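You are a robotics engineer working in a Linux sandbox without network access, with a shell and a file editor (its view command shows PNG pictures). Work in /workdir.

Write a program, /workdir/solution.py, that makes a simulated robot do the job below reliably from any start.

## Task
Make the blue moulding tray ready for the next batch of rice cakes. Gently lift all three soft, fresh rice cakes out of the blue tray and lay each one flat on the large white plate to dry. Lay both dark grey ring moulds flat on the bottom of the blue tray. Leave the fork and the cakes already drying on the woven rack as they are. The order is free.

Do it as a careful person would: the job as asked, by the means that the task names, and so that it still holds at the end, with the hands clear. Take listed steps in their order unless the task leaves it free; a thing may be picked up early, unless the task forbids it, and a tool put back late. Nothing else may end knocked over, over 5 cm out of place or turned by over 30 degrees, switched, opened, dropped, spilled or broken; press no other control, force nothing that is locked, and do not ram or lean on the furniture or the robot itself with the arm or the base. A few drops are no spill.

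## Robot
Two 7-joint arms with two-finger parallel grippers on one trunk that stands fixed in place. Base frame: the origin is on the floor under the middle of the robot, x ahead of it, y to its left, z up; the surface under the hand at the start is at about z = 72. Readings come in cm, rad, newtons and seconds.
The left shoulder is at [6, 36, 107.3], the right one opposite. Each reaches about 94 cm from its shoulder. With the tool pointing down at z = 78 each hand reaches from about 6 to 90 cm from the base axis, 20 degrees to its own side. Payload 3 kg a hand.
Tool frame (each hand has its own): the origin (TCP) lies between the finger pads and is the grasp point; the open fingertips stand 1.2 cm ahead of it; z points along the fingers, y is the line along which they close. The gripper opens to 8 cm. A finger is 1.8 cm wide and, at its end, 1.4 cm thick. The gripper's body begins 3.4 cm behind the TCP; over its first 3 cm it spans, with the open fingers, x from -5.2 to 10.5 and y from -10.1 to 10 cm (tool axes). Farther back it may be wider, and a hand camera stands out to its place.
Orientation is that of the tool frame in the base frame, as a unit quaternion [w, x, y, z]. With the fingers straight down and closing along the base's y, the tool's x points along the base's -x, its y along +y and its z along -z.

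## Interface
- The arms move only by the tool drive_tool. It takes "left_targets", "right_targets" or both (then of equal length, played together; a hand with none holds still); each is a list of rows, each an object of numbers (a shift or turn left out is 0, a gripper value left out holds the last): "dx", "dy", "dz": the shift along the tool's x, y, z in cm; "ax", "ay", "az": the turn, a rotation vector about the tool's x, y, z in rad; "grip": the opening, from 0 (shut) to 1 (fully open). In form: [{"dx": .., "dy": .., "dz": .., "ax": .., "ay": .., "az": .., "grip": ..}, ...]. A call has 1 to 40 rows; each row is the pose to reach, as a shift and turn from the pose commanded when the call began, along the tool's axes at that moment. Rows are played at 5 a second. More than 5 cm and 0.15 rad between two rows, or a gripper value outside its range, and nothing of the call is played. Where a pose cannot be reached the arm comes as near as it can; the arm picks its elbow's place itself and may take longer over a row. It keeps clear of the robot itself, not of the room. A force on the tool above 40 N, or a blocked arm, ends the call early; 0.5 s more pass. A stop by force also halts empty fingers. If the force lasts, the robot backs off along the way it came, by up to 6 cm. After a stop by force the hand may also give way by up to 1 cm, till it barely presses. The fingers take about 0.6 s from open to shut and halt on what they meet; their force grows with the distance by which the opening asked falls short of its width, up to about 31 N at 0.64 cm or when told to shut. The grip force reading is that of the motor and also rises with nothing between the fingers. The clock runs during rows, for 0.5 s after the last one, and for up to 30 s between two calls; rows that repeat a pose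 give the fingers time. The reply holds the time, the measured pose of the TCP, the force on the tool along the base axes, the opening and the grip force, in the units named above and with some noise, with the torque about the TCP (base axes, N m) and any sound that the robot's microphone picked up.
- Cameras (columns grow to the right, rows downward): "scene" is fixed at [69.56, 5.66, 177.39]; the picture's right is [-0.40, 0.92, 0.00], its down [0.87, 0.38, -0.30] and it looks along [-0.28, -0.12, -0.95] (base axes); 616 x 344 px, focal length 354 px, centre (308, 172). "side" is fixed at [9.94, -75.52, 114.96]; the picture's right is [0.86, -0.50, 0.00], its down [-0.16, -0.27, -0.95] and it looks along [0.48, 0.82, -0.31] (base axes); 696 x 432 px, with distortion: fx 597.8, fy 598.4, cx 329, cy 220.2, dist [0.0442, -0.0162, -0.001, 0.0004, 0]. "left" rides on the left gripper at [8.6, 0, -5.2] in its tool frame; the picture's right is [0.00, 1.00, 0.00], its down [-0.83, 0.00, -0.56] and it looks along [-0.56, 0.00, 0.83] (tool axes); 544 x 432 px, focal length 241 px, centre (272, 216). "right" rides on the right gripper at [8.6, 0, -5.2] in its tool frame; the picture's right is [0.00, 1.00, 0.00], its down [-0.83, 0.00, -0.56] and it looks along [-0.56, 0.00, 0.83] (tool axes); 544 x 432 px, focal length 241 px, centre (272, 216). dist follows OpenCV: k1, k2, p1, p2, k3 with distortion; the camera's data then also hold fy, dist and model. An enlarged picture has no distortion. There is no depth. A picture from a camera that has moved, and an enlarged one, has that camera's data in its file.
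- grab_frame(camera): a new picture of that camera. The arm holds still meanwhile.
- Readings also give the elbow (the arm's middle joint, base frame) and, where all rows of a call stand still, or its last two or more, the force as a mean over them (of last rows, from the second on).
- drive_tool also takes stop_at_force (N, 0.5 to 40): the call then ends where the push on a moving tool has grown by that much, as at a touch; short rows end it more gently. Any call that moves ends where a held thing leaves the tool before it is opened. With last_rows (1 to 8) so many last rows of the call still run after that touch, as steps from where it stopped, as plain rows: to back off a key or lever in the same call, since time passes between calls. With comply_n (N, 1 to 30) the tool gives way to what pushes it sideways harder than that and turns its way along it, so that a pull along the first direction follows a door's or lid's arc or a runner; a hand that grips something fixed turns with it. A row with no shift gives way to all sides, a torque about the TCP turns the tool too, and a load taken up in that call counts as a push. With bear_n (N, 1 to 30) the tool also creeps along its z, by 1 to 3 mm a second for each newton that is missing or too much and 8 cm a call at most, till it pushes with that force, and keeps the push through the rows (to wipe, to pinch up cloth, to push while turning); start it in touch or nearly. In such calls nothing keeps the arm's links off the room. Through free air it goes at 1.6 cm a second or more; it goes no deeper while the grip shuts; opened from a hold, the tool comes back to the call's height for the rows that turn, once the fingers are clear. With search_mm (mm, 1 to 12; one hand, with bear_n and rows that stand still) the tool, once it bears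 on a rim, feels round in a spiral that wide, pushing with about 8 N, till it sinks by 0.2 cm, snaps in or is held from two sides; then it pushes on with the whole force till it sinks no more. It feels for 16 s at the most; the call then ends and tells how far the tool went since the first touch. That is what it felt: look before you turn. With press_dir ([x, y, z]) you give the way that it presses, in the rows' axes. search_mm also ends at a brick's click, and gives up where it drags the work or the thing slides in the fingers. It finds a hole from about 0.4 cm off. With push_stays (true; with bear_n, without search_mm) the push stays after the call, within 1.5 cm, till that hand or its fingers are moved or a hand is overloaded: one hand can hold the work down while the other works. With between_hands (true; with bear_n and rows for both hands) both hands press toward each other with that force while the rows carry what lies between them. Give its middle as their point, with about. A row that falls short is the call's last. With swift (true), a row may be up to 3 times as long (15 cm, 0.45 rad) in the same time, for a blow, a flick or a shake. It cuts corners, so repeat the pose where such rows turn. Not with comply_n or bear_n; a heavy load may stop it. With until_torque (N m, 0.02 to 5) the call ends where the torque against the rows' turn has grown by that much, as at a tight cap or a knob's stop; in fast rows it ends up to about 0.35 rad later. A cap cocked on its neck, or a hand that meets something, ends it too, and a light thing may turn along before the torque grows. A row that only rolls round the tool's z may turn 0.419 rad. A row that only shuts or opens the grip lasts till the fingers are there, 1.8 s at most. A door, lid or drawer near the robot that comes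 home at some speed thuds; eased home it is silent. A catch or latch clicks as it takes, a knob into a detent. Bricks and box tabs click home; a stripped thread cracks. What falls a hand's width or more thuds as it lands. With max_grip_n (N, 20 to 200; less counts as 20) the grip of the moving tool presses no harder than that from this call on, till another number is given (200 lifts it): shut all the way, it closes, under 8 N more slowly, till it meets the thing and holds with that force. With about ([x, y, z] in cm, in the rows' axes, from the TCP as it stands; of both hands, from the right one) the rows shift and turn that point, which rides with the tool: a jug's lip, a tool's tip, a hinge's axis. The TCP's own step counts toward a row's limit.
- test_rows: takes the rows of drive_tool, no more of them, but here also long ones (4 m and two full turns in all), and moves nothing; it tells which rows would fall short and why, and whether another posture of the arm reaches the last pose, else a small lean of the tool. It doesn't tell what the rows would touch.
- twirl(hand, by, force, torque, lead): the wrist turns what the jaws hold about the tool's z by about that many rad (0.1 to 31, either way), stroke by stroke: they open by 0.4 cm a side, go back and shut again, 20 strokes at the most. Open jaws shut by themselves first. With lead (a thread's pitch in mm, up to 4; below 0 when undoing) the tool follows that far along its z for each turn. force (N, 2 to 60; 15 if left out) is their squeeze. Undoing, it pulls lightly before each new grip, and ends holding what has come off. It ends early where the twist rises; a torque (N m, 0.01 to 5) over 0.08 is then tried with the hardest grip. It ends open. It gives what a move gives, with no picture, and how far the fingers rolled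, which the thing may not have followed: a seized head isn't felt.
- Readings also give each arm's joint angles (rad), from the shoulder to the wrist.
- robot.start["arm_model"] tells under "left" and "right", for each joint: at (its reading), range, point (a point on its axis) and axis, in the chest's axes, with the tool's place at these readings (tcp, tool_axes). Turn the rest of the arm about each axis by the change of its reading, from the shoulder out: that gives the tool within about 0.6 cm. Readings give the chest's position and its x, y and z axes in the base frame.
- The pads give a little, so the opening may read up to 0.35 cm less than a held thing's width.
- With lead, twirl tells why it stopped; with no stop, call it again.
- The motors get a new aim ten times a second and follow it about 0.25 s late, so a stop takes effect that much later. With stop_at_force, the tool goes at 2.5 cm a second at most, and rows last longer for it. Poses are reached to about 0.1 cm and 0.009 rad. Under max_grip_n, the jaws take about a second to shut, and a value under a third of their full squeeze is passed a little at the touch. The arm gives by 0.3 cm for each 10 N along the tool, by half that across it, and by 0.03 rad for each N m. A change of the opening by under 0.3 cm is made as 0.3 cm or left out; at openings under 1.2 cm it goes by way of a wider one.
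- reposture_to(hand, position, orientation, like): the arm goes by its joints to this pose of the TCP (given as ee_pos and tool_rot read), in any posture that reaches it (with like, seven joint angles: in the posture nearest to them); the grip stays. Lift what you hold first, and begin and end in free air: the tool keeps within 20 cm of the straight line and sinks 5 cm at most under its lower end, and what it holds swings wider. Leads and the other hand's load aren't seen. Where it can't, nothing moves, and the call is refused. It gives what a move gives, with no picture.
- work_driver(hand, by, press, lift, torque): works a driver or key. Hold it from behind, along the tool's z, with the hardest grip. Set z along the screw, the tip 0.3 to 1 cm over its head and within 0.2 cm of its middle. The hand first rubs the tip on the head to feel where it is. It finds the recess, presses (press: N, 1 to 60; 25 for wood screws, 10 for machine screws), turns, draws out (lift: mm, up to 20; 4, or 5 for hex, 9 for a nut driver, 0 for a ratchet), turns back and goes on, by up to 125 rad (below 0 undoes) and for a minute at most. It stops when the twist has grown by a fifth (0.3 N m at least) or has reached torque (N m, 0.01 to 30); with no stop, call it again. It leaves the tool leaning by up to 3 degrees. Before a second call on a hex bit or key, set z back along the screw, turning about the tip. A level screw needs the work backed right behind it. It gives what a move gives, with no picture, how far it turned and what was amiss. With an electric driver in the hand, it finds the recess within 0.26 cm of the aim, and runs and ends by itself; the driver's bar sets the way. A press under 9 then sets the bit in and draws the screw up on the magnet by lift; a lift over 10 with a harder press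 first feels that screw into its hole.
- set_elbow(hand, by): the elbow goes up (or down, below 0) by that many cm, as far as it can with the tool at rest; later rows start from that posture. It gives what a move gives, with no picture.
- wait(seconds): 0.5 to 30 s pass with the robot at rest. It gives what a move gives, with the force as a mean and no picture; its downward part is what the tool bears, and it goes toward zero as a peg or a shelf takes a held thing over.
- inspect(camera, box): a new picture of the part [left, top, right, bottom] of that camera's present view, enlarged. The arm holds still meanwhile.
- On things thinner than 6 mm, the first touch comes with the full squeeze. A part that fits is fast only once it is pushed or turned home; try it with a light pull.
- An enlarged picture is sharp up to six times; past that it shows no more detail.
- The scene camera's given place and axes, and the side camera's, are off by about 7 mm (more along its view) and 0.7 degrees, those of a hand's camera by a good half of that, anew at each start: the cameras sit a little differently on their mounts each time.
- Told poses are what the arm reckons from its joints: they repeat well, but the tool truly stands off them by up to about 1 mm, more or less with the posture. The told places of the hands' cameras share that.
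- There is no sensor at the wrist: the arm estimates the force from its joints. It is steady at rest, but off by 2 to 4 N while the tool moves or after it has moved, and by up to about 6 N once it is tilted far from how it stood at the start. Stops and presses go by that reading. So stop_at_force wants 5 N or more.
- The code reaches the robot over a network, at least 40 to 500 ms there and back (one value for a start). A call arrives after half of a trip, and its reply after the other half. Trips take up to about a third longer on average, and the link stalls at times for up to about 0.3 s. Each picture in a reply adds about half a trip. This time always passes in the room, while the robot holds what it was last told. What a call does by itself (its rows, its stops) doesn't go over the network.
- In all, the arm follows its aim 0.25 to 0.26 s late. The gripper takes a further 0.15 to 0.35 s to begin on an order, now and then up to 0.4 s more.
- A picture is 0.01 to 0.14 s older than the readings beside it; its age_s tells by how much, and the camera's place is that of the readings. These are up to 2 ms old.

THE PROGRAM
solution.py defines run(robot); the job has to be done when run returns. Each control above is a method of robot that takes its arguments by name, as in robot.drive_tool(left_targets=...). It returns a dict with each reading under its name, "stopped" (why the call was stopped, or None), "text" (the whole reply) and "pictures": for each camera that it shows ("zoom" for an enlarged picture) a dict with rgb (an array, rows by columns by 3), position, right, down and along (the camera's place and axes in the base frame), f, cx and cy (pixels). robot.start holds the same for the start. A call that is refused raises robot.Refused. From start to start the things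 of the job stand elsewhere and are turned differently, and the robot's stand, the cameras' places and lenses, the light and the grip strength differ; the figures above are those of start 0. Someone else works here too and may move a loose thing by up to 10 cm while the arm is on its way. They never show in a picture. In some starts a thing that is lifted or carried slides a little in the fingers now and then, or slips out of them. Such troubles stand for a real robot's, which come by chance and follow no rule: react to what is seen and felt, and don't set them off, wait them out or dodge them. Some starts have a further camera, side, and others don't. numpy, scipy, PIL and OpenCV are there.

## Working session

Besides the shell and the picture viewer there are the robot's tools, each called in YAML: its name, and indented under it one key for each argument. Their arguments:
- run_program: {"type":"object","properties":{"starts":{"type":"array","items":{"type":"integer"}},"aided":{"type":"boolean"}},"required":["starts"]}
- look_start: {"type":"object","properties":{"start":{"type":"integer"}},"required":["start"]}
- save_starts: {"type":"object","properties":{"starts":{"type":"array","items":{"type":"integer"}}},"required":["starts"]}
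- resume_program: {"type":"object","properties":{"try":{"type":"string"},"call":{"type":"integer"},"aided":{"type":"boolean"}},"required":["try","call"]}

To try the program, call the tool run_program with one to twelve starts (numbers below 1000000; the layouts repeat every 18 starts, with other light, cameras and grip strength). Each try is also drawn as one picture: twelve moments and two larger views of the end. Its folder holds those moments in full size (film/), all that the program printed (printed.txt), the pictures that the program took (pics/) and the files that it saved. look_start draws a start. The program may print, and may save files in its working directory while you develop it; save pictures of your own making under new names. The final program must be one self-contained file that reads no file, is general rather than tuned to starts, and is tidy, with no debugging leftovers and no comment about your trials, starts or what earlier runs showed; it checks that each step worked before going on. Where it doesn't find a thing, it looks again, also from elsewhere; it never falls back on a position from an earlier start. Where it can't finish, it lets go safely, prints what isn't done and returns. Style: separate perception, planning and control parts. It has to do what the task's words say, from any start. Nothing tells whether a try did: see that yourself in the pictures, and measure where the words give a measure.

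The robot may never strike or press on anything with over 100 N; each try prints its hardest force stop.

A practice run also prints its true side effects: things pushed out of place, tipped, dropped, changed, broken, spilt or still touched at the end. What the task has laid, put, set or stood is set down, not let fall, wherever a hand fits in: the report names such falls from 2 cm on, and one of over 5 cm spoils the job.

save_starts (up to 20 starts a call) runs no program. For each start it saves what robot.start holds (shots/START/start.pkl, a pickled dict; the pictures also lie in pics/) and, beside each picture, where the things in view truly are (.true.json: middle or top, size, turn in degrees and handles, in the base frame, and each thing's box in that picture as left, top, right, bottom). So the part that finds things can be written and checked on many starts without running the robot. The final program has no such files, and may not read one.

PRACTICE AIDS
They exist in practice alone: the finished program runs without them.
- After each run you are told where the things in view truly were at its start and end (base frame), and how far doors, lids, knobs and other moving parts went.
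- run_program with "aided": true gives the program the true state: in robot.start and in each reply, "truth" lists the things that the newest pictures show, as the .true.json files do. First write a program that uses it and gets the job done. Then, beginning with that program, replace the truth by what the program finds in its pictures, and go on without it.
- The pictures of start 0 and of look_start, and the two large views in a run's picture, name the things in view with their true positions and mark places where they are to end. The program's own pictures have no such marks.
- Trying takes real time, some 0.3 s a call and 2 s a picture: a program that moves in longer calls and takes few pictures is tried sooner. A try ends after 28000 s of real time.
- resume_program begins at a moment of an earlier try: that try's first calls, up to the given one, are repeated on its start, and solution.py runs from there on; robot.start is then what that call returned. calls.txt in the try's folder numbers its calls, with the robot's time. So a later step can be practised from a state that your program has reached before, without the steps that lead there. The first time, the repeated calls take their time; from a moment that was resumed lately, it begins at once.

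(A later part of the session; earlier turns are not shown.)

run_program:
  starts: [160,161,162,163,164,165,166,167,168]

```text
start 160: the program ran to its end; ended at 283 s after 137 calls; force stops 0; side effects: none; picture: runs/049_start160/film.png
truly, at the start (base frame, cm): fresh rice cake middle [33.3, -13.2, 73.0]; dinner plate middle [72.9, -12.1, 73.4], turned 94.0 degrees; fresh rice cake middle [39.4, -15.2, 73.0]; fresh rice cake middle [38.7, -4.9, 73.0]; ring mould middle [53.4, -4.4, 72.6], turned 0.0 degrees; blue tray top [33.8, -7.9, 72.3], turned -89.0 degrees; ring mould middle [69.4, 9.8, 72.6], turned -97.0 degrees; drying rice cake middle [55.7, 18.1, 72.7], turned 67.0 degrees; drying rice cake middle [62.0, 18.6, 72.7], turned 154.0 degrees; drying rice cake middle [55.6, 24.0, 72.7], turned -154.0 degrees; drying rice cake middle [62.1, 24.2, 72.7], turned -110.0 degrees; drying rice cake middle [67.4, 18.7, 72.8], turned -113.0 degrees; drying rice cake middle [49.4, 19.3, 72.7], turned -82.0 degrees; drying rice cake middle [67.3, 23.9, 72.8], turned -97.0 degrees; drying rice cake middle [49.2, 25.1, 72.7], turned 144.0 degrees; drying rice cake middle [62.0, 29.7, 72.7], turned -11.0 degrees
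truly, at the end (base frame, cm): fresh rice cake middle [71.3, -8.7, 73.4]; dinner plate middle [72.9, -12.1, 73.4], turned 94.0 degrees; fresh rice cake middle [71.3, -15.1, 73.4]; fresh rice cake middle [76.8, -11.7, 73.6]; ring mould middle [38.7, -2.6, 72.9], turned 0.0 degrees; blue tray top [34.0, -7.8, 72.3], turned -89.0 degrees; ring mould middle [39.2, -12.6, 72.9], turned -131.0 degrees; drying rice cake middle [61.7, 48.3, 72.8], turned 67.0 degrees; drying rice cake middle [57.3, 42.5, 72.7], turned -69.0 degrees; drying rice cake middle [62.9, 42.7, 72.7], turned -148.0 degrees; drying rice cake middle [55.4, 48.3, 72.7], turned 142.0 degrees; drying rice cake middle [67.1, 48.1, 72.7], turned 179.0 degrees; drying rice cake middle [68.1, 42.0, 72.8], turned -69.0 degrees; drying rice cake middle [62.4, 36.8, 72.7], turned -29.0 degrees; drying rice cake middle [56.4, 36.4, 72.7], turned 97.0 degrees; drying rice cake middle [50.8, 42.8, 72.7], turned -121.0 degrees
Done: the cakes lie on the plate and the rings in the tray.

start 161: the program ran to its end; ended at 48 s after 19 calls; force stops 0; side effects: none; picture: runs/049_start161/film.png
truly, at the start (base frame, cm): fresh rice cake middle [33.3, -8.2, 73.0]; dinner plate middle [75.6, -10.2, 73.5], turned -128.0 degrees; fresh rice cake middle [39.4, -10.2, 73.0]; fresh rice cake middle [38.7, 0.1, 73.0]; ring mould middle [52.5, 12.9, 72.6], turned 179.0 degrees; blue tray top [33.8, -2.9, 72.3], turned -89.0 degrees; ring mould middle [68.1, 15.5, 72.6], turned -8.0 degrees; drying rice cake middle [49.4, 24.3, 72.7], turned -82.0 degrees; drying rice cake middle [55.7, 23.1, 72.7], turned 67.0 degrees; drying rice cake middle [43.5, 25.5, 72.8], turned 43.0 degrees;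 drying rice cake middle [49.2, 30.1, 72.7], turned 144.0 degrees; drying rice cake middle [55.6, 29.0, 72.7], turned -154.0 degrees; drying rice cake middle [62.0, 23.6, 72.7], turned 154.0 degrees; drying rice cake middle [44.0, 31.1, 72.7], turned -156.0 degrees; drying rice cake middle [37.6, 24.7, 72.7], turned 112.0 degrees; drying rice cake middle [62.1, 29.2, 72.7], turned -110.0 degrees
truly, at the end (base frame, cm): fresh rice cake middle [33.3, -8.2, 73.0]; dinner plate middle [75.6, -10.2, 73.5], turned -128.0 degrees; fresh rice cake middle [39.4, -10.2, 73.0]; fresh rice cake middle [38.7, 0.1, 73.0]; ring mould middle [52.5, 12.9, 72.6], turned 179.0 degrees; blue tray top [33.8, -2.9, 72.3], turned -89.0 degrees; ring mould middle [68.1, 15.5, 72.6], turned -8.0 degrees; drying rice cake middle [57.3, 47.5, 72.7], turned -69.0 degrees; drying rice cake middle [62.4, 41.8, 72.7], turned -29.0 degrees; drying rice cake middle [62.9, 47.7, 72.7], turned -148.0 degrees; drying rice cake middle [56.4, 41.4, 72.7], turned 97.0 degrees; drying rice cake middle [68.1, 47.0, 72.8], turned -69.0 degrees; drying rice cake middle [61.7, 53.3, 72.8], turned 67.0 degrees; drying rice cake middle [67.8, 41.8, 72.7], turned -161.0 degrees; drying rice cake middle [55.4, 53.3, 72.7], turned 142.0 degrees; drying rice cake middle [50.8, 47.8, 72.7], turned -121.0 degrees
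Not done: tray not found; rice cake not found; a ring mould does not lie well in the tray; a ring mould does not lie well in the tray.

start 162: the program ran to its end; ended at 263 s after 141 calls; force stops 0; side effects: none; picture: runs/049_start162/film.png
truly, at the start (base frame, cm): fresh rice cake middle [33.3, -3.2, 73.0]; dinner plate middle [65.2, -6.1, 73.2], turned -171.0 degrees; fresh rice cake middle [39.4, -5.2, 73.0]; fresh rice cake middle [38.7, 5.1, 73.0]; ring mould middle [57.8, 18.1, 72.6], turned 65.0 degrees; blue tray top [33.8, 2.1, 72.3], turned -89.0 degrees; ring mould middle [69.0, 18.6, 72.6], turned -34.0 degrees; drying rice cake middle [49.4, 29.3, 72.7], turned -82.0 degrees; drying rice cake middle [43.5, 30.5, 72.8], turned 43.0 degrees; drying rice cake middle [49.2, 35.1, 72.7], turned 144.0 degrees; drying rice cake middle [44.0, 36.1, 72.7], turned -156.0 degrees; drying rice cake middle [37.6, 29.7, 72.7], turned 112.0 degrees; drying rice cake middle [55.7, 28.1, 72.7], turned 67.0 degrees; drying rice cake middle [55.6, 34.0, 72.7], turned -154.0 degrees; drying rice cake middle [38.6, 36.0, 72.7], turned -108.0 degrees; drying rice cake middle [49.0, 41.0, 72.7], turned -48.0 degrees
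truly, at the end (base frame, cm): fresh rice cake middle [63.7, -3.1, 73.3]; dinner plate middle [65.2, -6.1, 73.2], turned -171.0 degrees; fresh rice cake middle [63.6, -9.7, 73.3]; fresh rice cake middle [69.5, -6.3, 73.3]; ring mould middle [38.7, 6.9, 72.9], turned 69.0 degrees; blue tray top [33.8, 2.0, 72.3], turned -89.0 degrees; ring mould middle [38.8, -3.0, 72.9], turned -34.0 degrees; drying rice cake middle [62.4, 46.8, 72.7], turned -29.0 degrees; drying rice cake middle [56.4, 46.4, 72.7], turned 97.0 degrees; drying rice cake middle [62.0, 39.7, 72.7], turned -11.0 degrees; drying rice cake middle [55.3, 40.2, 72.7], turned -164.0 degrees; drying rice cake middle [67.8, 46.8, 72.7], turned -161.0 degrees; drying rice cake middle [57.3, 52.5, 72.7], turned -69.0 degrees; drying rice cake middle [62.9, 52.7, 72.7], turned -148.0 degrees; drying rice cake middle [67.3, 39.2, 72.8], turned 6.0 degrees; drying rice cake middle [50.0, 46.6, 72.8], turned 173.0 degrees
Done: the cakes lie on the plate and the rings in the tray.

start 163: the program ran to its end; ended at 316 s after 137 calls; force stops 0; side effects: none; picture: runs/049_start163/film.png
truly, at the start (base frame, cm): fresh rice cake middle [33.3, -13.2, 73.0]; dinner plate middle [75.1, -11.8, 73.5], turned 4.0 degrees; fresh rice cake middle [39.4, -15.2, 73.0]; fresh rice cake middle [38.7, -4.9, 73.0]; ring mould middle [53.8, -2.3, 72.6], turned 61.0 degrees; blue tray top [33.8, -8.0, 72.3], turned -89.0 degrees; ring mould middle [74.9, 10.2, 72.8], turned -97.0 degrees; drying rice cake middle [55.7, 18.1, 72.7], turned 67.0 degrees; drying rice cake middle [62.0, 18.6, 72.7], turned 154.0 degrees; drying rice cake middle [55.6, 24.0, 72.7], turned -154.0 degrees; drying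 rice cake middle [62.1, 24.2, 72.7], turned -110.0 degrees; drying rice cake middle [49.4, 19.3, 72.7], turned -82.0 degrees; drying rice cake middle [67.4, 18.7, 72.8], turned -113.0 degrees; drying rice cake middle [67.3, 23.9, 72.8], turned -97.0 degrees; drying rice cake middle [49.2, 25.1, 72.7], turned 144.0 degrees; drying rice cake middle [62.0, 29.6, 72.7], turned -11.0 degrees
truly, at the end (base frame, cm): fresh rice cake middle [73.2, -8.2, 73.5]; dinner plate middle [75.1, -11.8, 73.5], turned 4.0 degrees; fresh rice cake middle [73.3, -14.6, 73.4]; fresh rice cake middle [78.9, -11.5, 73.6]; ring mould middle [38.7, -2.7, 72.9], turned 56.0 degrees; blue tray top [34.0, -7.9, 72.3], turned -89.0 degrees; ring mould middle [34.2, -17.3, 72.9], turned -141.0 degrees; drying rice cake middle [61.7, 48.3, 72.8], turned 67.0 degrees; drying rice cake middle [57.3, 42.5, 72.7], turned -69.0 degrees; drying rice cake middle [62.9, 42.7, 72.7], turned -148.0 degrees; drying rice cake middle [55.4, 48.3, 72.7], turned 142.0 degrees; drying rice cake middle [67.1, 48.1, 72.7], turned 179.0 degrees; drying rice cake middle [68.1, 42.0, 72.8], turned -69.0 degrees; drying rice cake middle [62.4, 36.7, 72.7], turned -29.0 degrees; drying rice cake middle [50.9, 42.8, 72.7], turned -121.0 degrees; drying rice cake middle [55.8, 53.7, 72.8], turned 58.0 degrees
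Done: the cakes lie on the plate and the rings in the tray.

start 164: the program ran to its end; ended at 360 s after 158 calls; force stops 0; side effects: none; picture: runs/049_start164/film.png
truly, at the start (base frame, cm): fresh rice cake middle [34.6, -6.7, 73.1]; dinner plate middle [77.3, -8.7, 73.5], turned 166.0 degrees; fresh rice cake middle [28.6, -4.7, 73.0]; fresh rice cake middle [29.4, -15.1, 73.2]; ring mould middle [59.0, 13.2, 72.6], turned 149.0 degrees; blue tray top [34.2, -11.9, 72.5], turned 92.0 degrees; ring mould middle [71.8, 13.5, 72.6], turned -8.0 degrees; fork middle [38.1, -17.8, 73.1], turned 117.0 degrees; blue moulding tray middle [34.2, -11.9, 74.8], turned 92.0 degrees; drying rice cake middle [55.7, 23.1, 72.7], turned 67.0 degrees; drying rice cake middle [49.4, 24.3, 72.7], turned -82.0 degrees; steel bowl middle [38.3, -38.1, 66.6], turned -90.0 degrees; drying rice cake middle [55.6, 29.0, 72.7], turned -154.0 degrees; drying rice cake middle [62.0, 23.6, 72.7], turned 154.0 degrees; drying rice cake middle [43.5, 25.5, 72.8], turned 43.0 degrees; drying rice cake middle [49.2, 30.1, 72.7], turned 144.0 degrees
truly, at the end (base frame, cm): fresh rice cake middle [73.6, -9.9, 73.5]; dinner plate middle [77.3, -8.7, 73.5], turned 166.0 degrees; fresh rice cake middle [79.2, -12.0, 73.5]; fresh rice cake middle [78.1, -5.8, 73.6]; ring mould middle [28.9, -6.5, 73.0], turned 149.0 degrees; blue tray top [34.2, -11.3, 72.4], turned 92.0 degrees; ring mould middle [29.2, -16.8, 73.1], turned -8.0 degrees; drying rice cake middle [57.3, 47.5, 72.7], turned -69.0 degrees; drying rice cake middle [62.4, 41.7, 72.7], turned -29.0 degrees; drying rice cake middle [62.9, 47.7, 72.7], turned -148.0 degrees; drying rice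 cake middle [56.4, 41.4, 72.7], turned 97.0 degrees; drying rice cake middle [68.1, 47.0, 72.8], turned -69.0 degrees; drying rice cake middle [67.8, 41.8, 72.7], turned -161.0 degrees; drying rice cake middle [61.7, 53.3, 72.8], turned 67.0 degrees; drying rice cake middle [55.4, 53.3, 72.7], turned 142.0 degrees; drying rice cake middle [50.9, 47.8, 72.7], turned -121.0 degrees
Looking again: the rice cake did not come up with the hand.
Done: the cakes lie on the plate and the rings in the tray.

start 165: the program ran to its end; ended at 319 s after 156 calls; force stops 0; side effects: none; picture: runs/049_start165/film.png
truly, at the start (base frame, cm): fresh rice cake middle [38.3, -8.2, 73.0]; dinner plate middle [74.3, -12.0, 73.4], turned 34.0 degrees; fresh rice cake middle [44.4, -10.2, 73.0]; fresh rice cake middle [43.7, 0.1, 73.0]; ring mould middle [66.1, 12.5, 72.6], turned 147.0 degrees; blue tray top [38.8, -3.0, 72.3], turned -89.0 degrees; ring mould middle [79.6, 13.2, 72.8], turned -127.0 degrees; drying rice cake middle [67.0, 23.6, 72.7], turned 154.0 degrees; drying rice cake middle [60.7, 23.1, 72.7], turned 67.0 degrees; drying rice cake middle [72.4, 23.7, 72.8], turned -113.0 degrees; drying rice cake middle [67.1, 29.2, 72.7], turned -110.0 degrees; drying rice cake middle [60.6, 29.0, 72.7], turned -154.0 degrees; drying rice cake middle [72.3, 28.9, 72.8], turned -97.0 degrees; drying rice cake middle [54.4, 24.3, 72.7], turned -82.0 degrees; drying rice cake middle [77.7, 23.7, 72.8], turned 64.0 degrees; drying rice cake middle [67.0, 34.6, 72.7], turned -11.0 degrees
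truly, at the end (base frame, cm): fresh rice cake middle [72.0, -15.4, 73.4]; dinner plate middle [74.3, -12.0, 73.4], turned 34.0 degrees; fresh rice cake middle [72.0, -8.6, 73.4]; fresh rice cake middle [78.0, -12.0, 73.5]; ring mould middle [43.9, 2.1, 72.9], turned 148.0 degrees; blue tray top [39.0, -2.8, 72.3], turned -89.0 degrees; ring mould middle [43.5, -7.9, 72.9], turned -128.0 degrees; drying rice cake middle [62.3, 47.5, 72.7], turned -69.0 degrees; drying rice cake middle [61.4, 41.4, 72.7], turned 97.0 degrees; drying rice cake middle [55.9, 47.8, 72.7], turned -121.0 degrees; drying rice cake middle [55.0, 41.6, 72.8], turned 173.0 degrees; drying rice cake middle [60.4, 53.3, 72.7], turned 142.0 degrees; drying rice cake middle [67.4, 41.7, 72.7], turned -29.0 degrees; drying rice cake middle [67.9, 47.7, 72.7], turned -148.0 degrees; drying rice cake middle [60.3, 35.2, 72.7], turned -164.0 degrees; drying rice cake middle [54.1, 53.5, 72.8], turned -76.0 degrees
Looking again: the rice cake did not come up with the hand.
Done: the cakes lie on the plate and the rings in the tray.

start 166: the program ran to its end; ended at 529 s after 254 calls; force stops 0; side effects: fresh rice cake was let fall 4 cm into its place; picture: runs/049_start166/film.png
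truly, at the start (base frame, cm): fresh rice cake middle [38.3, -3.2, 73.0]; dinner plate middle [76.9, -5.1, 73.4], turned -105.0 degrees; fresh rice cake middle [44.4, -5.2, 73.0]; fresh rice cake middle [43.7, 5.1, 73.0]; ring mould middle [59.6, 18.1, 72.6], turned -129.0 degrees; blue tray top [38.8, 2.1, 72.3], turned -89.0 degrees; ring mould middle [77.4, 18.0, 72.6], turned -71.0 degrees; drying rice cake middle [60.7, 28.1, 72.7], turned 67.0 degrees; drying rice cake middle [67.0, 28.6, 72.7], turned 154.0 degrees; drying rice cake middle [60.6, 34.0, 72.7], turned -154.0 degrees; drying rice cake middle [67.1, 34.2, 72.7], turned -110.0 degrees; drying rice cake middle [54.4, 29.3, 72.7], turned -82.0 degrees; drying rice cake middle [72.4, 28.7, 72.8], turned -113.0 degrees; drying rice cake middle [72.3, 33.9, 72.8], turned -97.0 degrees; drying rice cake middle [54.2, 35.1, 72.7], turned 144.0 degrees; drying rice cake middle [67.0, 39.7, 72.7], turned -11.0 degrees
truly, at the end (base frame, cm): fresh rice cake middle [80.0, -7.8, 73.5]; dinner plate middle [77.8, -5.0, 73.4], turned -109.0 degrees; fresh rice cake middle [65.0, -5.2, 74.9]; fresh rice cake middle [77.7, -1.0, 73.5]; ring mould middle [43.7, 7.0, 72.9], turned -129.0 degrees; blue tray top [38.9, 2.1, 72.3], turned -89.0 degrees; ring mould middle [43.7, -2.9, 72.9], turned -71.0 degrees; drying rice cake middle [61.4, 46.4, 72.7], turned 97.0 degrees; drying rice cake middle [55.0, 46.6, 72.8], turned 173.0 degrees; drying rice cake middle [60.3, 40.2, 72.7], turned -164.0 degrees; drying rice cake middle [54.0, 41.0, 72.7], turned -48.0 degrees; drying rice cake middle [67.4, 46.8, 72.7], turned -29.0 degrees; drying rice cake middle [62.3, 52.5, 72.7], turned -69.0 degrees; drying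 rice cake middle [67.0, 39.7, 72.7], turned -11.0 degrees; drying rice cake middle [55.8, 52.8, 72.7], turned -121.0 degrees; drying rice cake middle [60.6, 34.0, 72.7], turned -154.0 degrees
Looking again: the rice cake did not come up with the hand.
Looking again: the rice cake slipped out of the hand.
Looking again: the rice cake did not come up with the hand.
Looking again: the rice cake did not come up with the hand.
Looking again: the rice cake did not come up with the hand.
Looking again: the rice cake did not come up with the hand.
Not done: rice cake not found.

start 167: the program ran to its end; ended at 393 s after 201 calls; force stops 0; side effects: none; picture: runs/049_start167/film.png
truly, at the start (base frame, cm): fresh rice cake middle [40.1, -3.6, 73.1]; dinner plate middle [90.6, -12.2, 73.4], turned 121.0 degrees; fresh rice cake middle [33.9, -1.6, 73.0]; fresh rice cake middle [34.9, -12.1, 73.1]; ring mould middle [57.9, 12.0, 72.6], turned 75.0 degrees; blue tray top [39.7, -9.0, 72.4], turned 91.0 degrees; ring mould middle [75.4, 13.9, 72.6], turned -58.0 degrees; drying rice cake middle [54.4, 24.3, 72.7], turned -82.0 degrees; drying rice cake middle [54.2, 30.0, 72.7], turned 144.0 degrees; drying rice cake middle [48.5, 25.5, 72.8], turned 43.0 degrees; drying rice cake middle [49.0, 31.1, 72.7], turned -156.0 degrees; drying rice cake middle [60.6, 29.0, 72.7], turned -154.0 degrees; drying rice cake middle [60.7, 23.1, 72.7], turned 67.0 degrees; drying rice cake middle [54.1, 35.9, 72.7], turned -48.0 degrees; drying rice cake middle [42.6, 24.7, 72.7], turned 112.0 degrees; drying rice cake middle [43.6, 30.9, 72.7], turned -108.0 degrees
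truly, at the end (base frame, cm): fresh rice cake middle [91.9, -15.7, 73.4]; dinner plate middle [90.6, -12.2, 73.4], turned 121.0 degrees; fresh rice cake middle [86.3, -12.0, 73.5]; fresh rice cake middle [90.8, -8.3, 73.4]; ring mould middle [34.7, -13.8, 73.1], turned 76.0 degrees; blue tray top [39.7, -8.9, 72.4], turned 91.0 degrees; ring mould middle [34.6, -4.2, 73.0], turned -58.0 degrees; drying rice cake middle [62.3, 47.5, 72.7], turned -69.0 degrees; drying rice cake middle [61.4, 41.4, 72.7], turned 97.0 degrees; drying rice cake middle [55.9, 47.8, 72.7], turned -121.0 degrees; drying rice cake middle [55.0, 41.6, 72.8], turned 173.0 degrees; drying rice cake middle [67.4, 41.7, 72.7], turned -29.0 degrees; drying rice cake middle [60.4, 53.3, 72.7], turned 142.0 degrees; drying rice cake middle [67.9, 47.7, 72.7], turned -148.0 degrees; drying rice cake middle [60.3, 35.2, 72.7], turned -164.0 degrees; drying rice cake middle [54.1, 53.5, 72.8], turned -76.0 degrees
Looking again: the rice cake did not come up with the hand.
Looking again: the rice cake did not come up with the hand.
Looking again: the rice cake did not come up with the hand.
Done: the cakes lie on the plate and the rings in the tray.

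start 168: the program ran to its end; ended at 289 s after 137 calls; force stops 0; side effects: none; picture: runs/049_start168/film.png
truly, at the start (base frame, cm): fresh rice cake middle [33.3, -13.2, 73.0]; dinner plate middle [69.9, -15.5, 73.4], turned 49.0 degrees; fresh rice cake middle [39.4, -15.2, 73.0]; fresh rice cake middle [38.7, -4.9, 73.0]; ring mould middle [60.5, 9.3, 72.6], turned -169.0 degrees; blue tray top [33.8, -8.0, 72.3], turned -89.0 degrees; ring mould middle [69.6, 9.1, 72.6], turned 162.0 degrees; drying rice cake middle [49.4, 19.3, 72.7], turned -82.0 degrees; drying rice cake middle [55.7, 18.1, 72.7], turned 67.0 degrees; drying rice cake middle [43.5, 20.5, 72.8], turned 43.0 degrees; drying rice cake middle [49.2, 25.1, 72.7], turned 144.0 degrees; drying rice cake middle [55.6, 24.0, 72.7], turned -154.0 degrees; drying rice cake middle [62.0, 18.6, 72.7], turned 154.0 degrees; drying rice cake middle [37.6, 19.7, 72.7], turned 112.0 degrees; drying rice cake middle [44.0, 26.1, 72.7], turned -156.0 degrees; drying rice cake middle [62.1, 24.2, 72.7], turned -110.0 degrees
truly, at the end (base frame, cm): fresh rice cake middle [67.9, -12.3, 73.4]; dinner plate middle [69.9, -15.5, 73.4], turned 49.0 degrees; fresh rice cake middle [67.9, -18.7, 73.4]; fresh rice cake middle [73.7, -15.4, 73.5]; ring mould middle [38.6, -13.1, 72.9], turned 152.0 degrees; blue tray top [33.9, -8.0, 72.3], turned -89.0 degrees; ring mould middle [38.5, -2.6, 72.9], turned 171.0 degrees; drying rice cake middle [61.7, 48.3, 72.8], turned 67.0 degrees; drying rice cake middle [62.9, 42.7, 72.7], turned -148.0 degrees; drying rice cake middle [57.3, 42.5, 72.7], turned -69.0 degrees; drying rice cake middle [55.4, 48.3, 72.7], turned 142.0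 degrees; drying rice cake middle [67.1, 48.1, 72.7], turned 179.0 degrees; drying rice cake middle [68.1, 42.0, 72.8], turned -69.0 degrees; drying rice cake middle [62.4, 36.7, 72.7], turned -29.0 degrees; drying rice cake middle [56.4, 36.4, 72.7], turned 97.0 degrees; drying rice cake middle [50.9, 42.8, 72.7], turned -121.0 degrees
Done: the cakes lie on the plate and the rings in the tray.
```

run_program:
  starts: [169,170,171,172,173,174,175,176,177]

```text
start 169: the program ran to its end; ended at 257 s after 138 calls; force stops 0; side effects: none; picture: runs/050_start169/film.png
truly, at the start (base frame, cm): fresh rice cake middle [34.8, -12.6, 73.0]; dinner plate middle [74.4, -12.3, 73.5], turned 6.0 degrees; fresh rice cake middle [40.9, -14.5, 73.0]; fresh rice cake middle [40.0, -4.1, 73.0]; ring mould middle [54.3, -1.3, 72.6], turned -174.0 degrees; blue tray top [35.2, -7.3, 72.3], turned -88.0 degrees; ring mould middle [71.8, 10.6, 72.6], turned -89.0 degrees; drying rice cake middle [49.4, 19.3, 72.7], turned -82.0 degrees; drying rice cake middle [55.7, 18.1, 72.7], turned 67.0 degrees; drying rice cake middle [43.5, 20.5, 72.8], turned 43.0 degrees; drying rice cake middle [55.6, 24.0, 72.7], turned -154.0 degrees; drying rice cake middle [49.2, 25.1, 72.7], turned 144.0 degrees; drying rice cake middle [62.0, 18.6, 72.7], turned 154.0 degrees; drying rice cake middle [44.0, 26.1, 72.7], turned -156.0 degrees; drying rice cake middle [62.1, 24.2, 72.7], turned -110.0 degrees; drying rice cake middle [37.6, 19.7, 72.7], turned 112.0 degrees
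truly, at the end (base frame, cm): fresh rice cake middle [72.7, -8.8, 73.4]; dinner plate middle [74.4, -12.3, 73.5], turned 6.0 degrees; fresh rice cake middle [72.8, -15.1, 73.4]; fresh rice cake middle [78.4, -11.9, 73.6]; ring mould middle [39.9, -2.0, 72.9], turned -179.0 degrees; blue tray top [35.2, -7.3, 72.3], turned -88.0 degrees; ring mould middle [35.7, -17.1, 72.9], turned -97.0 degrees; drying rice cake middle [61.7, 48.3, 72.8], turned 67.0 degrees; drying rice cake middle [57.3, 42.5, 72.7], turned -69.0 degrees; drying rice cake middle [62.9, 42.7, 72.7], turned -148.0 degrees; drying rice cake middle [55.4, 48.3, 72.7], turned 142.0 degrees; drying rice cake middle [67.1, 48.1, 72.7], turned 179.0 degrees; drying rice cake middle [68.1, 42.0, 72.8], turned -69.0 degrees; drying rice cake middle [62.4, 36.7, 72.7], turned -29.0 degrees; drying rice cake middle [50.9, 42.8, 72.7], turned -121.0 degrees; drying rice cake middle [56.4, 36.4, 72.7], turned 97.0 degrees
Done: the cakes lie on the plate and the rings in the tray.

start 170: the program ran to its end; ended at 304 s after 138 calls; force stops 0; side effects: none; picture: runs/050_start170/film.png
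truly, at the start (base frame, cm): fresh rice cake middle [34.1, -11.3, 73.1]; dinner plate middle [77.5, -8.2, 73.5], turned -16.0 degrees; fresh rice cake middle [33.4, -18.3, 73.2]; fresh rice cake middle [42.6, -15.6, 73.2]; ring mould middle [74.9, 15.2, 72.8], turned -102.0 degrees; blue tray top [39.2, -11.2, 72.4], turned -175.0 degrees; ring mould middle [64.8, 14.4, 72.6], turned 118.0 degrees; blue moulding tray middle [39.2, -11.2, 74.7], turned -175.0 degrees; fork middle [44.8, -6.8, 73.0], turned -149.0 degrees; drying rice cake middle [55.7, 23.1, 72.7], turned 67.0 degrees; drying rice cake middle [49.4, 24.3, 72.7], turned -82.0 degrees; drying rice cake middle [43.5, 25.5, 72.8], turned 43.0 degrees; drying rice cake middle [62.0, 23.6, 72.7], turned 154.0 degrees; drying rice cake middle [55.6, 29.0, 72.7], turned -154.0 degrees; drying rice cake middle [49.2, 30.1, 72.7], turned 144.0 degrees; drying rice cake middle [37.6, 24.7, 72.7], turned 112.0 degrees
truly, at the end (base frame, cm): fresh rice cake middle [80.0, -10.4, 73.5]; dinner plate middle [77.5, -8.2, 73.5], turned -16.0 degrees; fresh rice cake middle [73.9, -10.1, 73.5]; fresh rice cake middle [77.7, -4.5, 73.6]; ring mould middle [44.8, -15.3, 73.1], turned -102.0 degrees; blue tray top [39.1, -11.2, 72.4], turned -175.0 degrees; ring mould middle [28.9, -12.2, 73.0], turned 103.0 degrees; drying rice cake middle [62.4, 41.8, 72.7], turned -29.0 degrees; drying rice cake middle [57.3, 47.5, 72.7], turned -69.0 degrees; drying rice cake middle [62.9, 47.7, 72.7], turned -148.0 degrees; drying rice cake middle [56.4, 41.4, 72.7], turned 97.0 degrees; drying rice cake middle [68.1, 47.0, 72.8], turned -69.0 degrees; drying rice cake middle [67.8, 41.8, 72.7], turned -161.0 degrees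; drying rice cake middle [61.7, 53.3, 72.8], turned 67.0 degrees; drying rice cake middle [55.4, 53.3, 72.7], turned 142.0 degrees; drying rice cake middle [50.8, 47.8, 72.7], turned -121.0 degrees
Done: the cakes lie on the plate and the rings in the tray.

start 171: the program ran to its end; ended at 260 s after 137 calls; force stops 0; side effects: none; picture: runs/050_start171/film.png
truly, at the start (base frame, cm): fresh rice cake middle [33.3, -3.2, 73.0]; dinner plate middle [69.7, -4.9, 73.4], turned -76.0 degrees; fresh rice cake middle [39.4, -5.2, 73.0]; fresh rice cake middle [38.7, 5.1, 73.0]; ring mould middle [58.4, 19.2, 72.6], turned -161.0 degrees; blue tray top [33.8, 2.1, 72.3], turned -89.0 degrees; ring mould middle [75.0, 19.3, 72.8], turned -147.0 degrees; drying rice cake middle [55.7, 28.1, 72.7], turned 67.0 degrees; drying rice cake middle [55.6, 34.0, 72.7], turned -154.0 degrees; drying rice cake middle [62.0, 28.6, 72.7], turned 154.0 degrees; drying rice cake middle [62.1, 34.2, 72.7], turned -110.0 degrees; drying rice cake middle [49.4, 29.3, 72.7], turned -82.0 degrees; drying rice cake middle [49.2, 35.1, 72.7], turned 144.0 degrees; drying rice cake middle [55.3, 40.2, 72.7], turned -164.0 degrees; drying rice cake middle [67.4, 28.7, 72.8], turned -113.0 degrees; drying rice cake middle [62.0, 39.7, 72.7], turned -11.0 degrees
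truly, at the end (base frame, cm): fresh rice cake middle [67.9, -1.8, 73.4]; dinner plate middle [69.7, -4.9, 73.4], turned -76.0 degrees; fresh rice cake middle [67.9, -8.2, 73.4]; fresh rice cake middle [73.6, -4.8, 73.5]; ring mould middle [38.7, 7.3, 72.9], turned -127.0 degrees; blue tray top [34.0, 2.2, 72.3], turned -89.0 degrees; ring mould middle [38.8, -2.8, 72.9], turned -146.0 degrees; drying rice cake middle [62.4, 46.8, 72.7], turned -29.0 degrees; drying rice cake middle [56.4, 46.4, 72.7], turned 97.0 degrees; drying rice cake middle [62.0, 39.7, 72.7], turned -11.0 degrees; drying rice cake middle [55.3, 40.2, 72.7], turned -164.0 degrees; drying rice cake middle [67.8, 46.8, 72.7], turned -161.0 degrees; drying rice cake middle [57.3, 52.5, 72.7], turned -69.0 degrees; drying rice cake middle [62.9, 52.7, 72.7], turned -148.0 degrees; drying rice cake middle [67.3, 39.2, 72.8], turned 6.0 degrees; drying rice cake middle [50.0, 46.6, 72.8], turned 173.0 degrees
Done: the cakes lie on the plate and the rings in the tray.

start 172: the program ran to its end; ended at 279 s after 137 calls; force stops 0; side effects: none; picture: runs/050_start172/film.png
truly, at the start (base frame, cm): fresh rice cake middle [38.3, -8.2, 73.0]; dinner plate middle [76.3, -10.2, 73.4], turned -98.0 degrees; fresh rice cake middle [44.4, -10.2, 73.0]; fresh rice cake middle [43.7, 0.1, 73.0]; ring mould middle [61.2, 11.0, 72.6], turned 44.0 degrees; blue tray top [38.8, -3.0, 72.3], turned -89.0 degrees; ring mould middle [76.8, 13.3, 72.6], turned 20.0 degrees; drying rice cake middle [60.7, 23.1, 72.7], turned 67.0 degrees; drying rice cake middle [54.4, 24.3, 72.7], turned -82.0 degrees; drying rice cake middle [60.6, 29.0, 72.7], turned -154.0 degrees;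 drying rice cake middle [54.2, 30.0, 72.7], turned 144.0 degrees; drying rice cake middle [48.5, 25.5, 72.8], turned 43.0 degrees; drying rice cake middle [67.0, 23.6, 72.7], turned 154.0 degrees; drying rice cake middle [67.1, 29.2, 72.7], turned -110.0 degrees; drying rice cake middle [49.0, 31.1, 72.7], turned -156.0 degrees; drying rice cake middle [60.3, 35.2, 72.7], turned -164.0 degrees
truly, at the end (base frame, cm): fresh rice cake middle [74.4, -6.7, 73.4]; dinner plate middle [76.3, -10.2, 73.4], turned -98.0 degrees; fresh rice cake middle [74.5, -13.2, 73.4]; fresh rice cake middle [80.2, -10.0, 73.5]; ring mould middle [43.8, 2.3, 72.9], turned 44.0 degrees; blue tray top [38.9, -2.9, 72.3], turned -89.0 degrees; ring mould middle [44.1, -7.9, 72.9], turned 20.0 degrees; drying rice cake middle [62.3, 47.5, 72.7], turned -69.0 degrees; drying rice cake middle [61.4, 41.4, 72.7], turned 97.0 degrees; drying rice cake middle [55.9, 47.8, 72.7], turned -121.0 degrees; drying rice cake middle [55.0, 41.6, 72.8], turned 173.0 degrees; drying rice cake middle [67.4, 41.7, 72.7], turned -29.0 degrees; drying rice cake middle [60.4, 53.3, 72.7], turned 142.0 degrees; drying rice cake middle [67.9, 47.7, 72.7], turned -148.0 degrees; drying rice cake middle [60.3, 35.2, 72.7], turned -164.0 degrees; drying rice cake middle [54.1, 53.5, 72.8], turned -76.0 degrees
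Done: the cakes lie on the plate and the rings in the tray.

start 173: the program ran to its end; ended at 303 s after 158 calls; force stops 0; side effects: none; picture: runs/050_start173/film.png
truly, at the start (base frame, cm): fresh rice cake middle [34.8, -2.6, 73.0]; dinner plate middle [74.2, -3.0, 73.5], turned -80.0 degrees; fresh rice cake middle [40.4, -5.6, 73.0]; fresh rice cake middle [41.5, 4.7, 73.0]; ring mould middle [63.8, 18.2, 72.6], turned -50.0 degrees; blue tray top [36.2, 2.5, 72.3], turned -99.0 degrees; ring mould middle [74.5, 19.6, 72.8], turned 39.0 degrees; drying rice cake middle [55.7, 28.1, 72.7], turned 67.0 degrees; drying rice cake middle [49.4, 29.3, 72.7], turned -82.0 degrees; drying rice cake middle [55.6, 34.0, 72.7], turned -154.0 degrees; drying rice cake middle [62.0, 28.6, 72.7], turned 154.0 degrees; drying rice cake middle [49.2, 35.1, 72.7], turned 144.0 degrees; drying rice cake middle [62.1, 34.2, 72.7], turned -110.0 degrees; drying rice cake middle [43.5, 30.5, 72.8], turned 43.0 degrees; drying rice cake middle [67.4, 28.7, 72.8], turned -113.0 degrees; drying rice cake middle [55.3, 40.2, 72.7], turned -164.0 degrees
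truly, at the end (base frame, cm): fresh rice cake middle [72.2, 0.3, 73.4]; dinner plate middle [74.2, -3.0, 73.5], turned -80.0 degrees; fresh rice cake middle [72.1, -6.1, 73.4]; fresh rice cake middle [78.1, -2.8, 73.6]; ring mould middle [34.5, -7.2, 72.9], turned -136.0 degrees; blue tray top [36.3, 2.5, 72.3], turned -99.0 degrees; ring mould middle [41.9, 6.8, 72.9], turned 38.0 degrees; drying rice cake middle [62.4, 46.7, 72.7], turned -29.0 degrees; drying rice cake middle [56.4, 46.4, 72.7], turned 97.0 degrees; drying rice cake middle [62.0, 39.6, 72.7], turned -11.0 degrees; drying rice cake middle [55.3, 40.2, 72.7], turned -164.0 degrees; drying rice cake middle [67.8, 46.8, 72.7], turned -161.0 degrees; drying rice cake middle [57.3, 52.5, 72.7], turned -69.0 degrees; drying rice cake middle [62.9, 52.7, 72.7], turned -148.0 degrees; drying rice cake middle [67.3, 39.2, 72.8], turned 6.0 degrees; drying rice cake middle [50.0, 46.6, 72.8], turned 173.0 degrees
Looking again: the rice cake did not come up with the hand.
Done: the cakes lie on the plate and the rings in the tray.

start 174: the program ran to its end; ended at 343 s after 176 calls; force stops 0; side effects: none; picture: runs/050_start174/film.png
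truly, at the start (base frame, cm): fresh rice cake middle [34.9, 2.8, 73.0]; dinner plate middle [79.0, -13.3, 73.5], turned 101.0 degrees; fresh rice cake middle [28.9, 4.9, 73.0]; fresh rice cake middle [29.4, -5.4, 73.0]; ring mould middle [55.6, 8.1, 72.6], turned 37.0 degrees; blue tray top [34.3, -2.4, 72.3], turned 90.0 degrees; ring mould middle [72.8, 13.0, 72.6], turned 165.0 degrees; drying rice cake middle [62.0, 34.6, 72.7], turned -11.0 degrees; drying rice cake middle [62.1, 29.2, 72.7], turned -110.0 degrees; drying rice cake middle [55.6, 29.0, 72.7], turned -154.0 degrees; drying rice cake middle [55.3, 35.2, 72.7], turned -164.0 degrees; drying rice cake middle [67.3, 34.2, 72.8], turned 6.0 degrees; drying rice cake middle [67.3, 28.9, 72.8], turned -97.0 degrees; drying rice cake middle [62.0, 23.6, 72.7], turned 154.0 degrees; drying rice cake middle [55.7, 23.1, 72.7], turned 67.0 degrees; drying rice cake middle [56.4, 41.4, 72.7], turned 97.0 degrees
truly, at the end (base frame, cm): fresh rice cake middle [81.7, -15.6, 73.4]; dinner plate middle [79.0, -13.3, 73.5], turned 101.0 degrees; fresh rice cake middle [75.6, -14.1, 73.6]; fresh rice cake middle [80.1, -9.6, 73.5]; ring mould middle [29.2, -7.0, 72.9], turned 37.0 degrees; blue tray top [34.3, -2.2, 72.3], turned 90.0 degrees; ring mould middle [29.1, 3.1, 72.9], turned 165.0 degrees; drying rice cake middle [57.3, 47.5, 72.7], turned -69.0 degrees; drying rice cake middle [62.4, 41.7, 72.7], turned -29.0 degrees; drying rice cake middle [62.9, 47.7, 72.7], turned -148.0 degrees; drying rice cake middle [56.4, 41.4, 72.7], turned 97.0 degrees; drying rice cake middle [68.1, 47.0, 72.8], turned -69.0 degrees; drying rice cake middle [61.7, 53.3, 72.8], turned 67.0 degrees; drying rice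 cake middle [67.8, 41.8, 72.7], turned -161.0 degrees; drying rice cake middle [50.9, 47.8, 72.7], turned -121.0 degrees; drying rice cake middle [55.4, 53.3, 72.7], turned 142.0 degrees
Looking again: the rice cake did not come up with the hand.
Looking again: the rice cake did not come up with the hand.
Done: the cakes lie on the plate and the rings in the tray.

start 175: the program ran to its end; ended at 296 s after 136 calls; force stops 0; side effects: none; picture: runs/050_start175/film.png
truly, at the start (base frame, cm): fresh rice cake middle [32.1, -4.2, 73.3]; dinner plate middle [76.2, -8.3, 73.4], turned 105.0 degrees; fresh rice cake middle [30.1, -10.3, 73.3]; fresh rice cake middle [40.9, -9.2, 73.2]; ring mould middle [50.9, 16.9, 72.6], turned -179.0 degrees; blue tray top [37.7, -4.5, 72.5], turned -177.0 degrees; ring mould middle [67.2, 14.0, 72.6], turned 80.0 degrees; drying rice cake middle [60.6, 29.0, 72.7], turned -154.0 degrees; drying rice cake middle [54.2, 30.0, 72.7], turned 144.0 degrees; drying rice cake middle [60.7, 23.1, 72.7], turned 67.0 degrees; drying rice cake middle [60.3, 35.2, 72.7], turned -164.0 degrees; drying rice cake middle [54.4, 24.3, 72.7], turned -82.0 degrees; drying rice cake middle [67.1, 29.2, 72.7], turned -110.0 degrees; drying rice cake middle [54.1, 35.9, 72.7], turned -48.0 degrees; drying rice cake middle [67.0, 34.6, 72.7], turned -11.0 degrees; drying rice cake middle [67.0, 23.6, 72.7], turned 154.0 degrees
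truly, at the end (base frame, cm): fresh rice cake middle [79.4, -8.0, 73.5]; dinner plate middle [76.2, -8.3, 73.4], turned 105.0 degrees; fresh rice cake middle [74.0, -11.3, 73.4]; fresh rice cake middle [73.7, -4.4, 73.4]; ring mould middle [30.5, -7.7, 73.2], turned 164.0 degrees; blue tray top [37.9, -4.7, 72.5], turned -177.0 degrees; ring mould middle [42.8, -9.0, 73.1], turned 80.0 degrees; drying rice cake middle [62.3, 47.5, 72.7], turned -69.0 degrees; drying rice cake middle [61.4, 41.4, 72.7], turned 97.0 degrees; drying rice cake middle [55.9, 47.8, 72.7], turned -121.0 degrees; drying rice cake middle [55.0, 41.6, 72.8], turned 173.0 degrees; drying rice cake middle [67.4, 41.7, 72.7], turned -29.0 degrees; drying rice cake middle [60.4, 53.3, 72.7], turned 142.0 degrees; drying rice cake middle [67.9, 47.7, 72.7], turned -148.0 degrees; drying rice cake middle [60.3, 35.2, 72.7], turned -164.0 degrees; drying rice cake middle [54.1, 53.5, 72.8], turned -76.0 degrees
Done: the cakes lie on the plate and the rings in the tray.

start 176: the program ran to its end; ended at 300 s after 137 calls; force stops 0; side effects: none; picture: runs/050_start176/film.png
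truly, at the start (base frame, cm): fresh rice cake middle [33.3, -8.2, 73.0]; dinner plate middle [71.9, -12.9, 73.4], turned 164.0 degrees; fresh rice cake middle [39.4, -10.2, 73.0]; fresh rice cake middle [38.7, 0.1, 73.0]; ring mould middle [57.9, 10.5, 72.6], turned -162.0 degrees; blue tray top [33.8, -2.9, 72.3], turned -89.0 degrees; ring mould middle [68.0, 13.0, 72.6], turned -90.0 degrees; drying rice cake middle [55.6, 29.0, 72.7], turned -154.0 degrees; drying rice cake middle [62.1, 29.2, 72.7], turned -110.0 degrees; drying rice cake middle [55.7, 23.1, 72.7], turned 67.0 degrees; drying rice cake middle [62.0, 23.6, 72.7], turned 154.0 degrees; drying rice cake middle [62.0, 34.7, 72.7], turned -11.0 degrees; drying rice cake middle [67.3, 28.9, 72.8], turned -97.0 degrees; drying rice cake middle [67.4, 23.7, 72.8], turned -113.0 degrees; drying rice cake middle [55.3, 35.2, 72.7], turned -164.0 degrees; drying rice cake middle [49.4, 24.3, 72.7], turned -82.0 degrees
truly, at the end (base frame, cm): fresh rice cake middle [70.2, -9.6, 73.4]; dinner plate middle [71.9, -12.9, 73.4], turned 164.0 degrees; fresh rice cake middle [70.2, -16.0, 73.4]; fresh rice cake middle [75.9, -12.7, 73.6]; ring mould middle [38.9, -8.0, 72.9], turned -162.0 degrees; blue tray top [33.8, -3.0, 72.3], turned -89.0 degrees; ring mould middle [38.4, 2.0, 72.9], turned -90.0 degrees; drying rice cake middle [57.3, 47.5, 72.7], turned -69.0 degrees; drying rice cake middle [62.4, 41.8, 72.7], turned -29.0 degrees; drying rice cake middle [62.9, 47.7, 72.7], turned -148.0 degrees; drying rice cake middle [56.4, 41.4, 72.7], turned 97.0 degrees; drying rice cake middle [68.1, 47.0, 72.8], turned -69.0 degrees; drying rice cake middle [61.7, 53.3, 72.8], turned 67.0 degrees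; drying rice cake middle [67.8, 41.8, 72.7], turned -161.0 degrees; drying rice cake middle [50.8, 47.8, 72.7], turned -121.0 degrees; drying rice cake middle [55.4, 53.3, 72.7], turned 142.0 degrees
Done: the cakes lie on the plate and the rings in the tray.

start 177: the program ran to its end; ended at 472 s after 219 calls; force stops 0; side effects: none; picture: runs/050_start177/film.png
truly, at the start (base frame, cm): fresh rice cake middle [38.3, -3.2, 73.0]; dinner plate middle [70.4, -4.8, 73.2], turned 89.0 degrees; fresh rice cake middle [44.4, -5.2, 73.0]; fresh rice cake middle [43.7, 5.1, 73.0]; ring mould middle [64.2, 16.4, 72.6], turned 153.0 degrees; blue tray top [38.9, 2.0, 72.3], turned -89.0 degrees; ring mould middle [73.0, 18.0, 72.6], turned -90.0 degrees; drying rice cake middle [60.7, 28.1, 72.7], turned 67.0 degrees; drying rice cake middle [67.0, 28.6, 72.7], turned 154.0 degrees; drying rice cake middle [60.6, 34.0, 72.7], turned -154.0 degrees; drying rice cake middle [54.4, 29.3, 72.7], turned -82.0 degrees; drying rice cake middle [67.1, 34.2, 72.7], turned -110.0 degrees; drying rice cake middle [72.4, 28.7, 72.8], turned -113.0 degrees; drying rice cake middle [54.2, 35.0, 72.7], turned 144.0 degrees; drying rice cake middle [72.3, 33.9, 72.8], turned -97.0 degrees; drying rice cake middle [67.0, 39.6, 72.7], turned -11.0 degrees
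truly, at the end (base frame, cm): fresh rice cake middle [67.9, 0.7, 73.3]; dinner plate middle [69.6, 4.0, 73.2], turned 88.0 degrees; fresh rice cake middle [67.7, 7.4, 73.3]; fresh rice cake middle [73.5, 4.2, 73.3]; ring mould middle [64.2, 16.4, 72.6], turned 153.0 degrees; blue tray top [38.9, 2.2, 72.3], turned -89.0 degrees; ring mould middle [36.7, -5.5, 72.9], turned -126.0 degrees; drying rice cake middle [61.4, 46.4, 72.7], turned 97.0 degrees; drying rice cake middle [55.0, 46.6, 72.8], turned 173.0 degrees; drying rice cake middle [60.3, 40.2, 72.7], turned -164.0 degrees; drying rice cake middle [54.1, 40.9, 72.7], turned -48.0 degrees; drying rice cake middle [67.4, 46.7, 72.7], turned -29.0 degrees; drying rice cake middle [62.3, 52.5, 72.7], turned -69.0 degrees; drying rice cake middle [55.9, 52.8, 72.7], turned -121.0 degrees; drying rice cake middle [67.0, 39.6, 72.7], turned -11.0 degrees; drying rice cake middle [49.0, 46.9, 72.7], turned -128.0 degrees
Looking again: the hand met something on its way down.
Looking again: the hand met something on its way down.
Looking again: the hand met something on its way down.
Looking again: there is no way to take the ring mould.
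Not done: a ring mould does not lie well in the tray.
```

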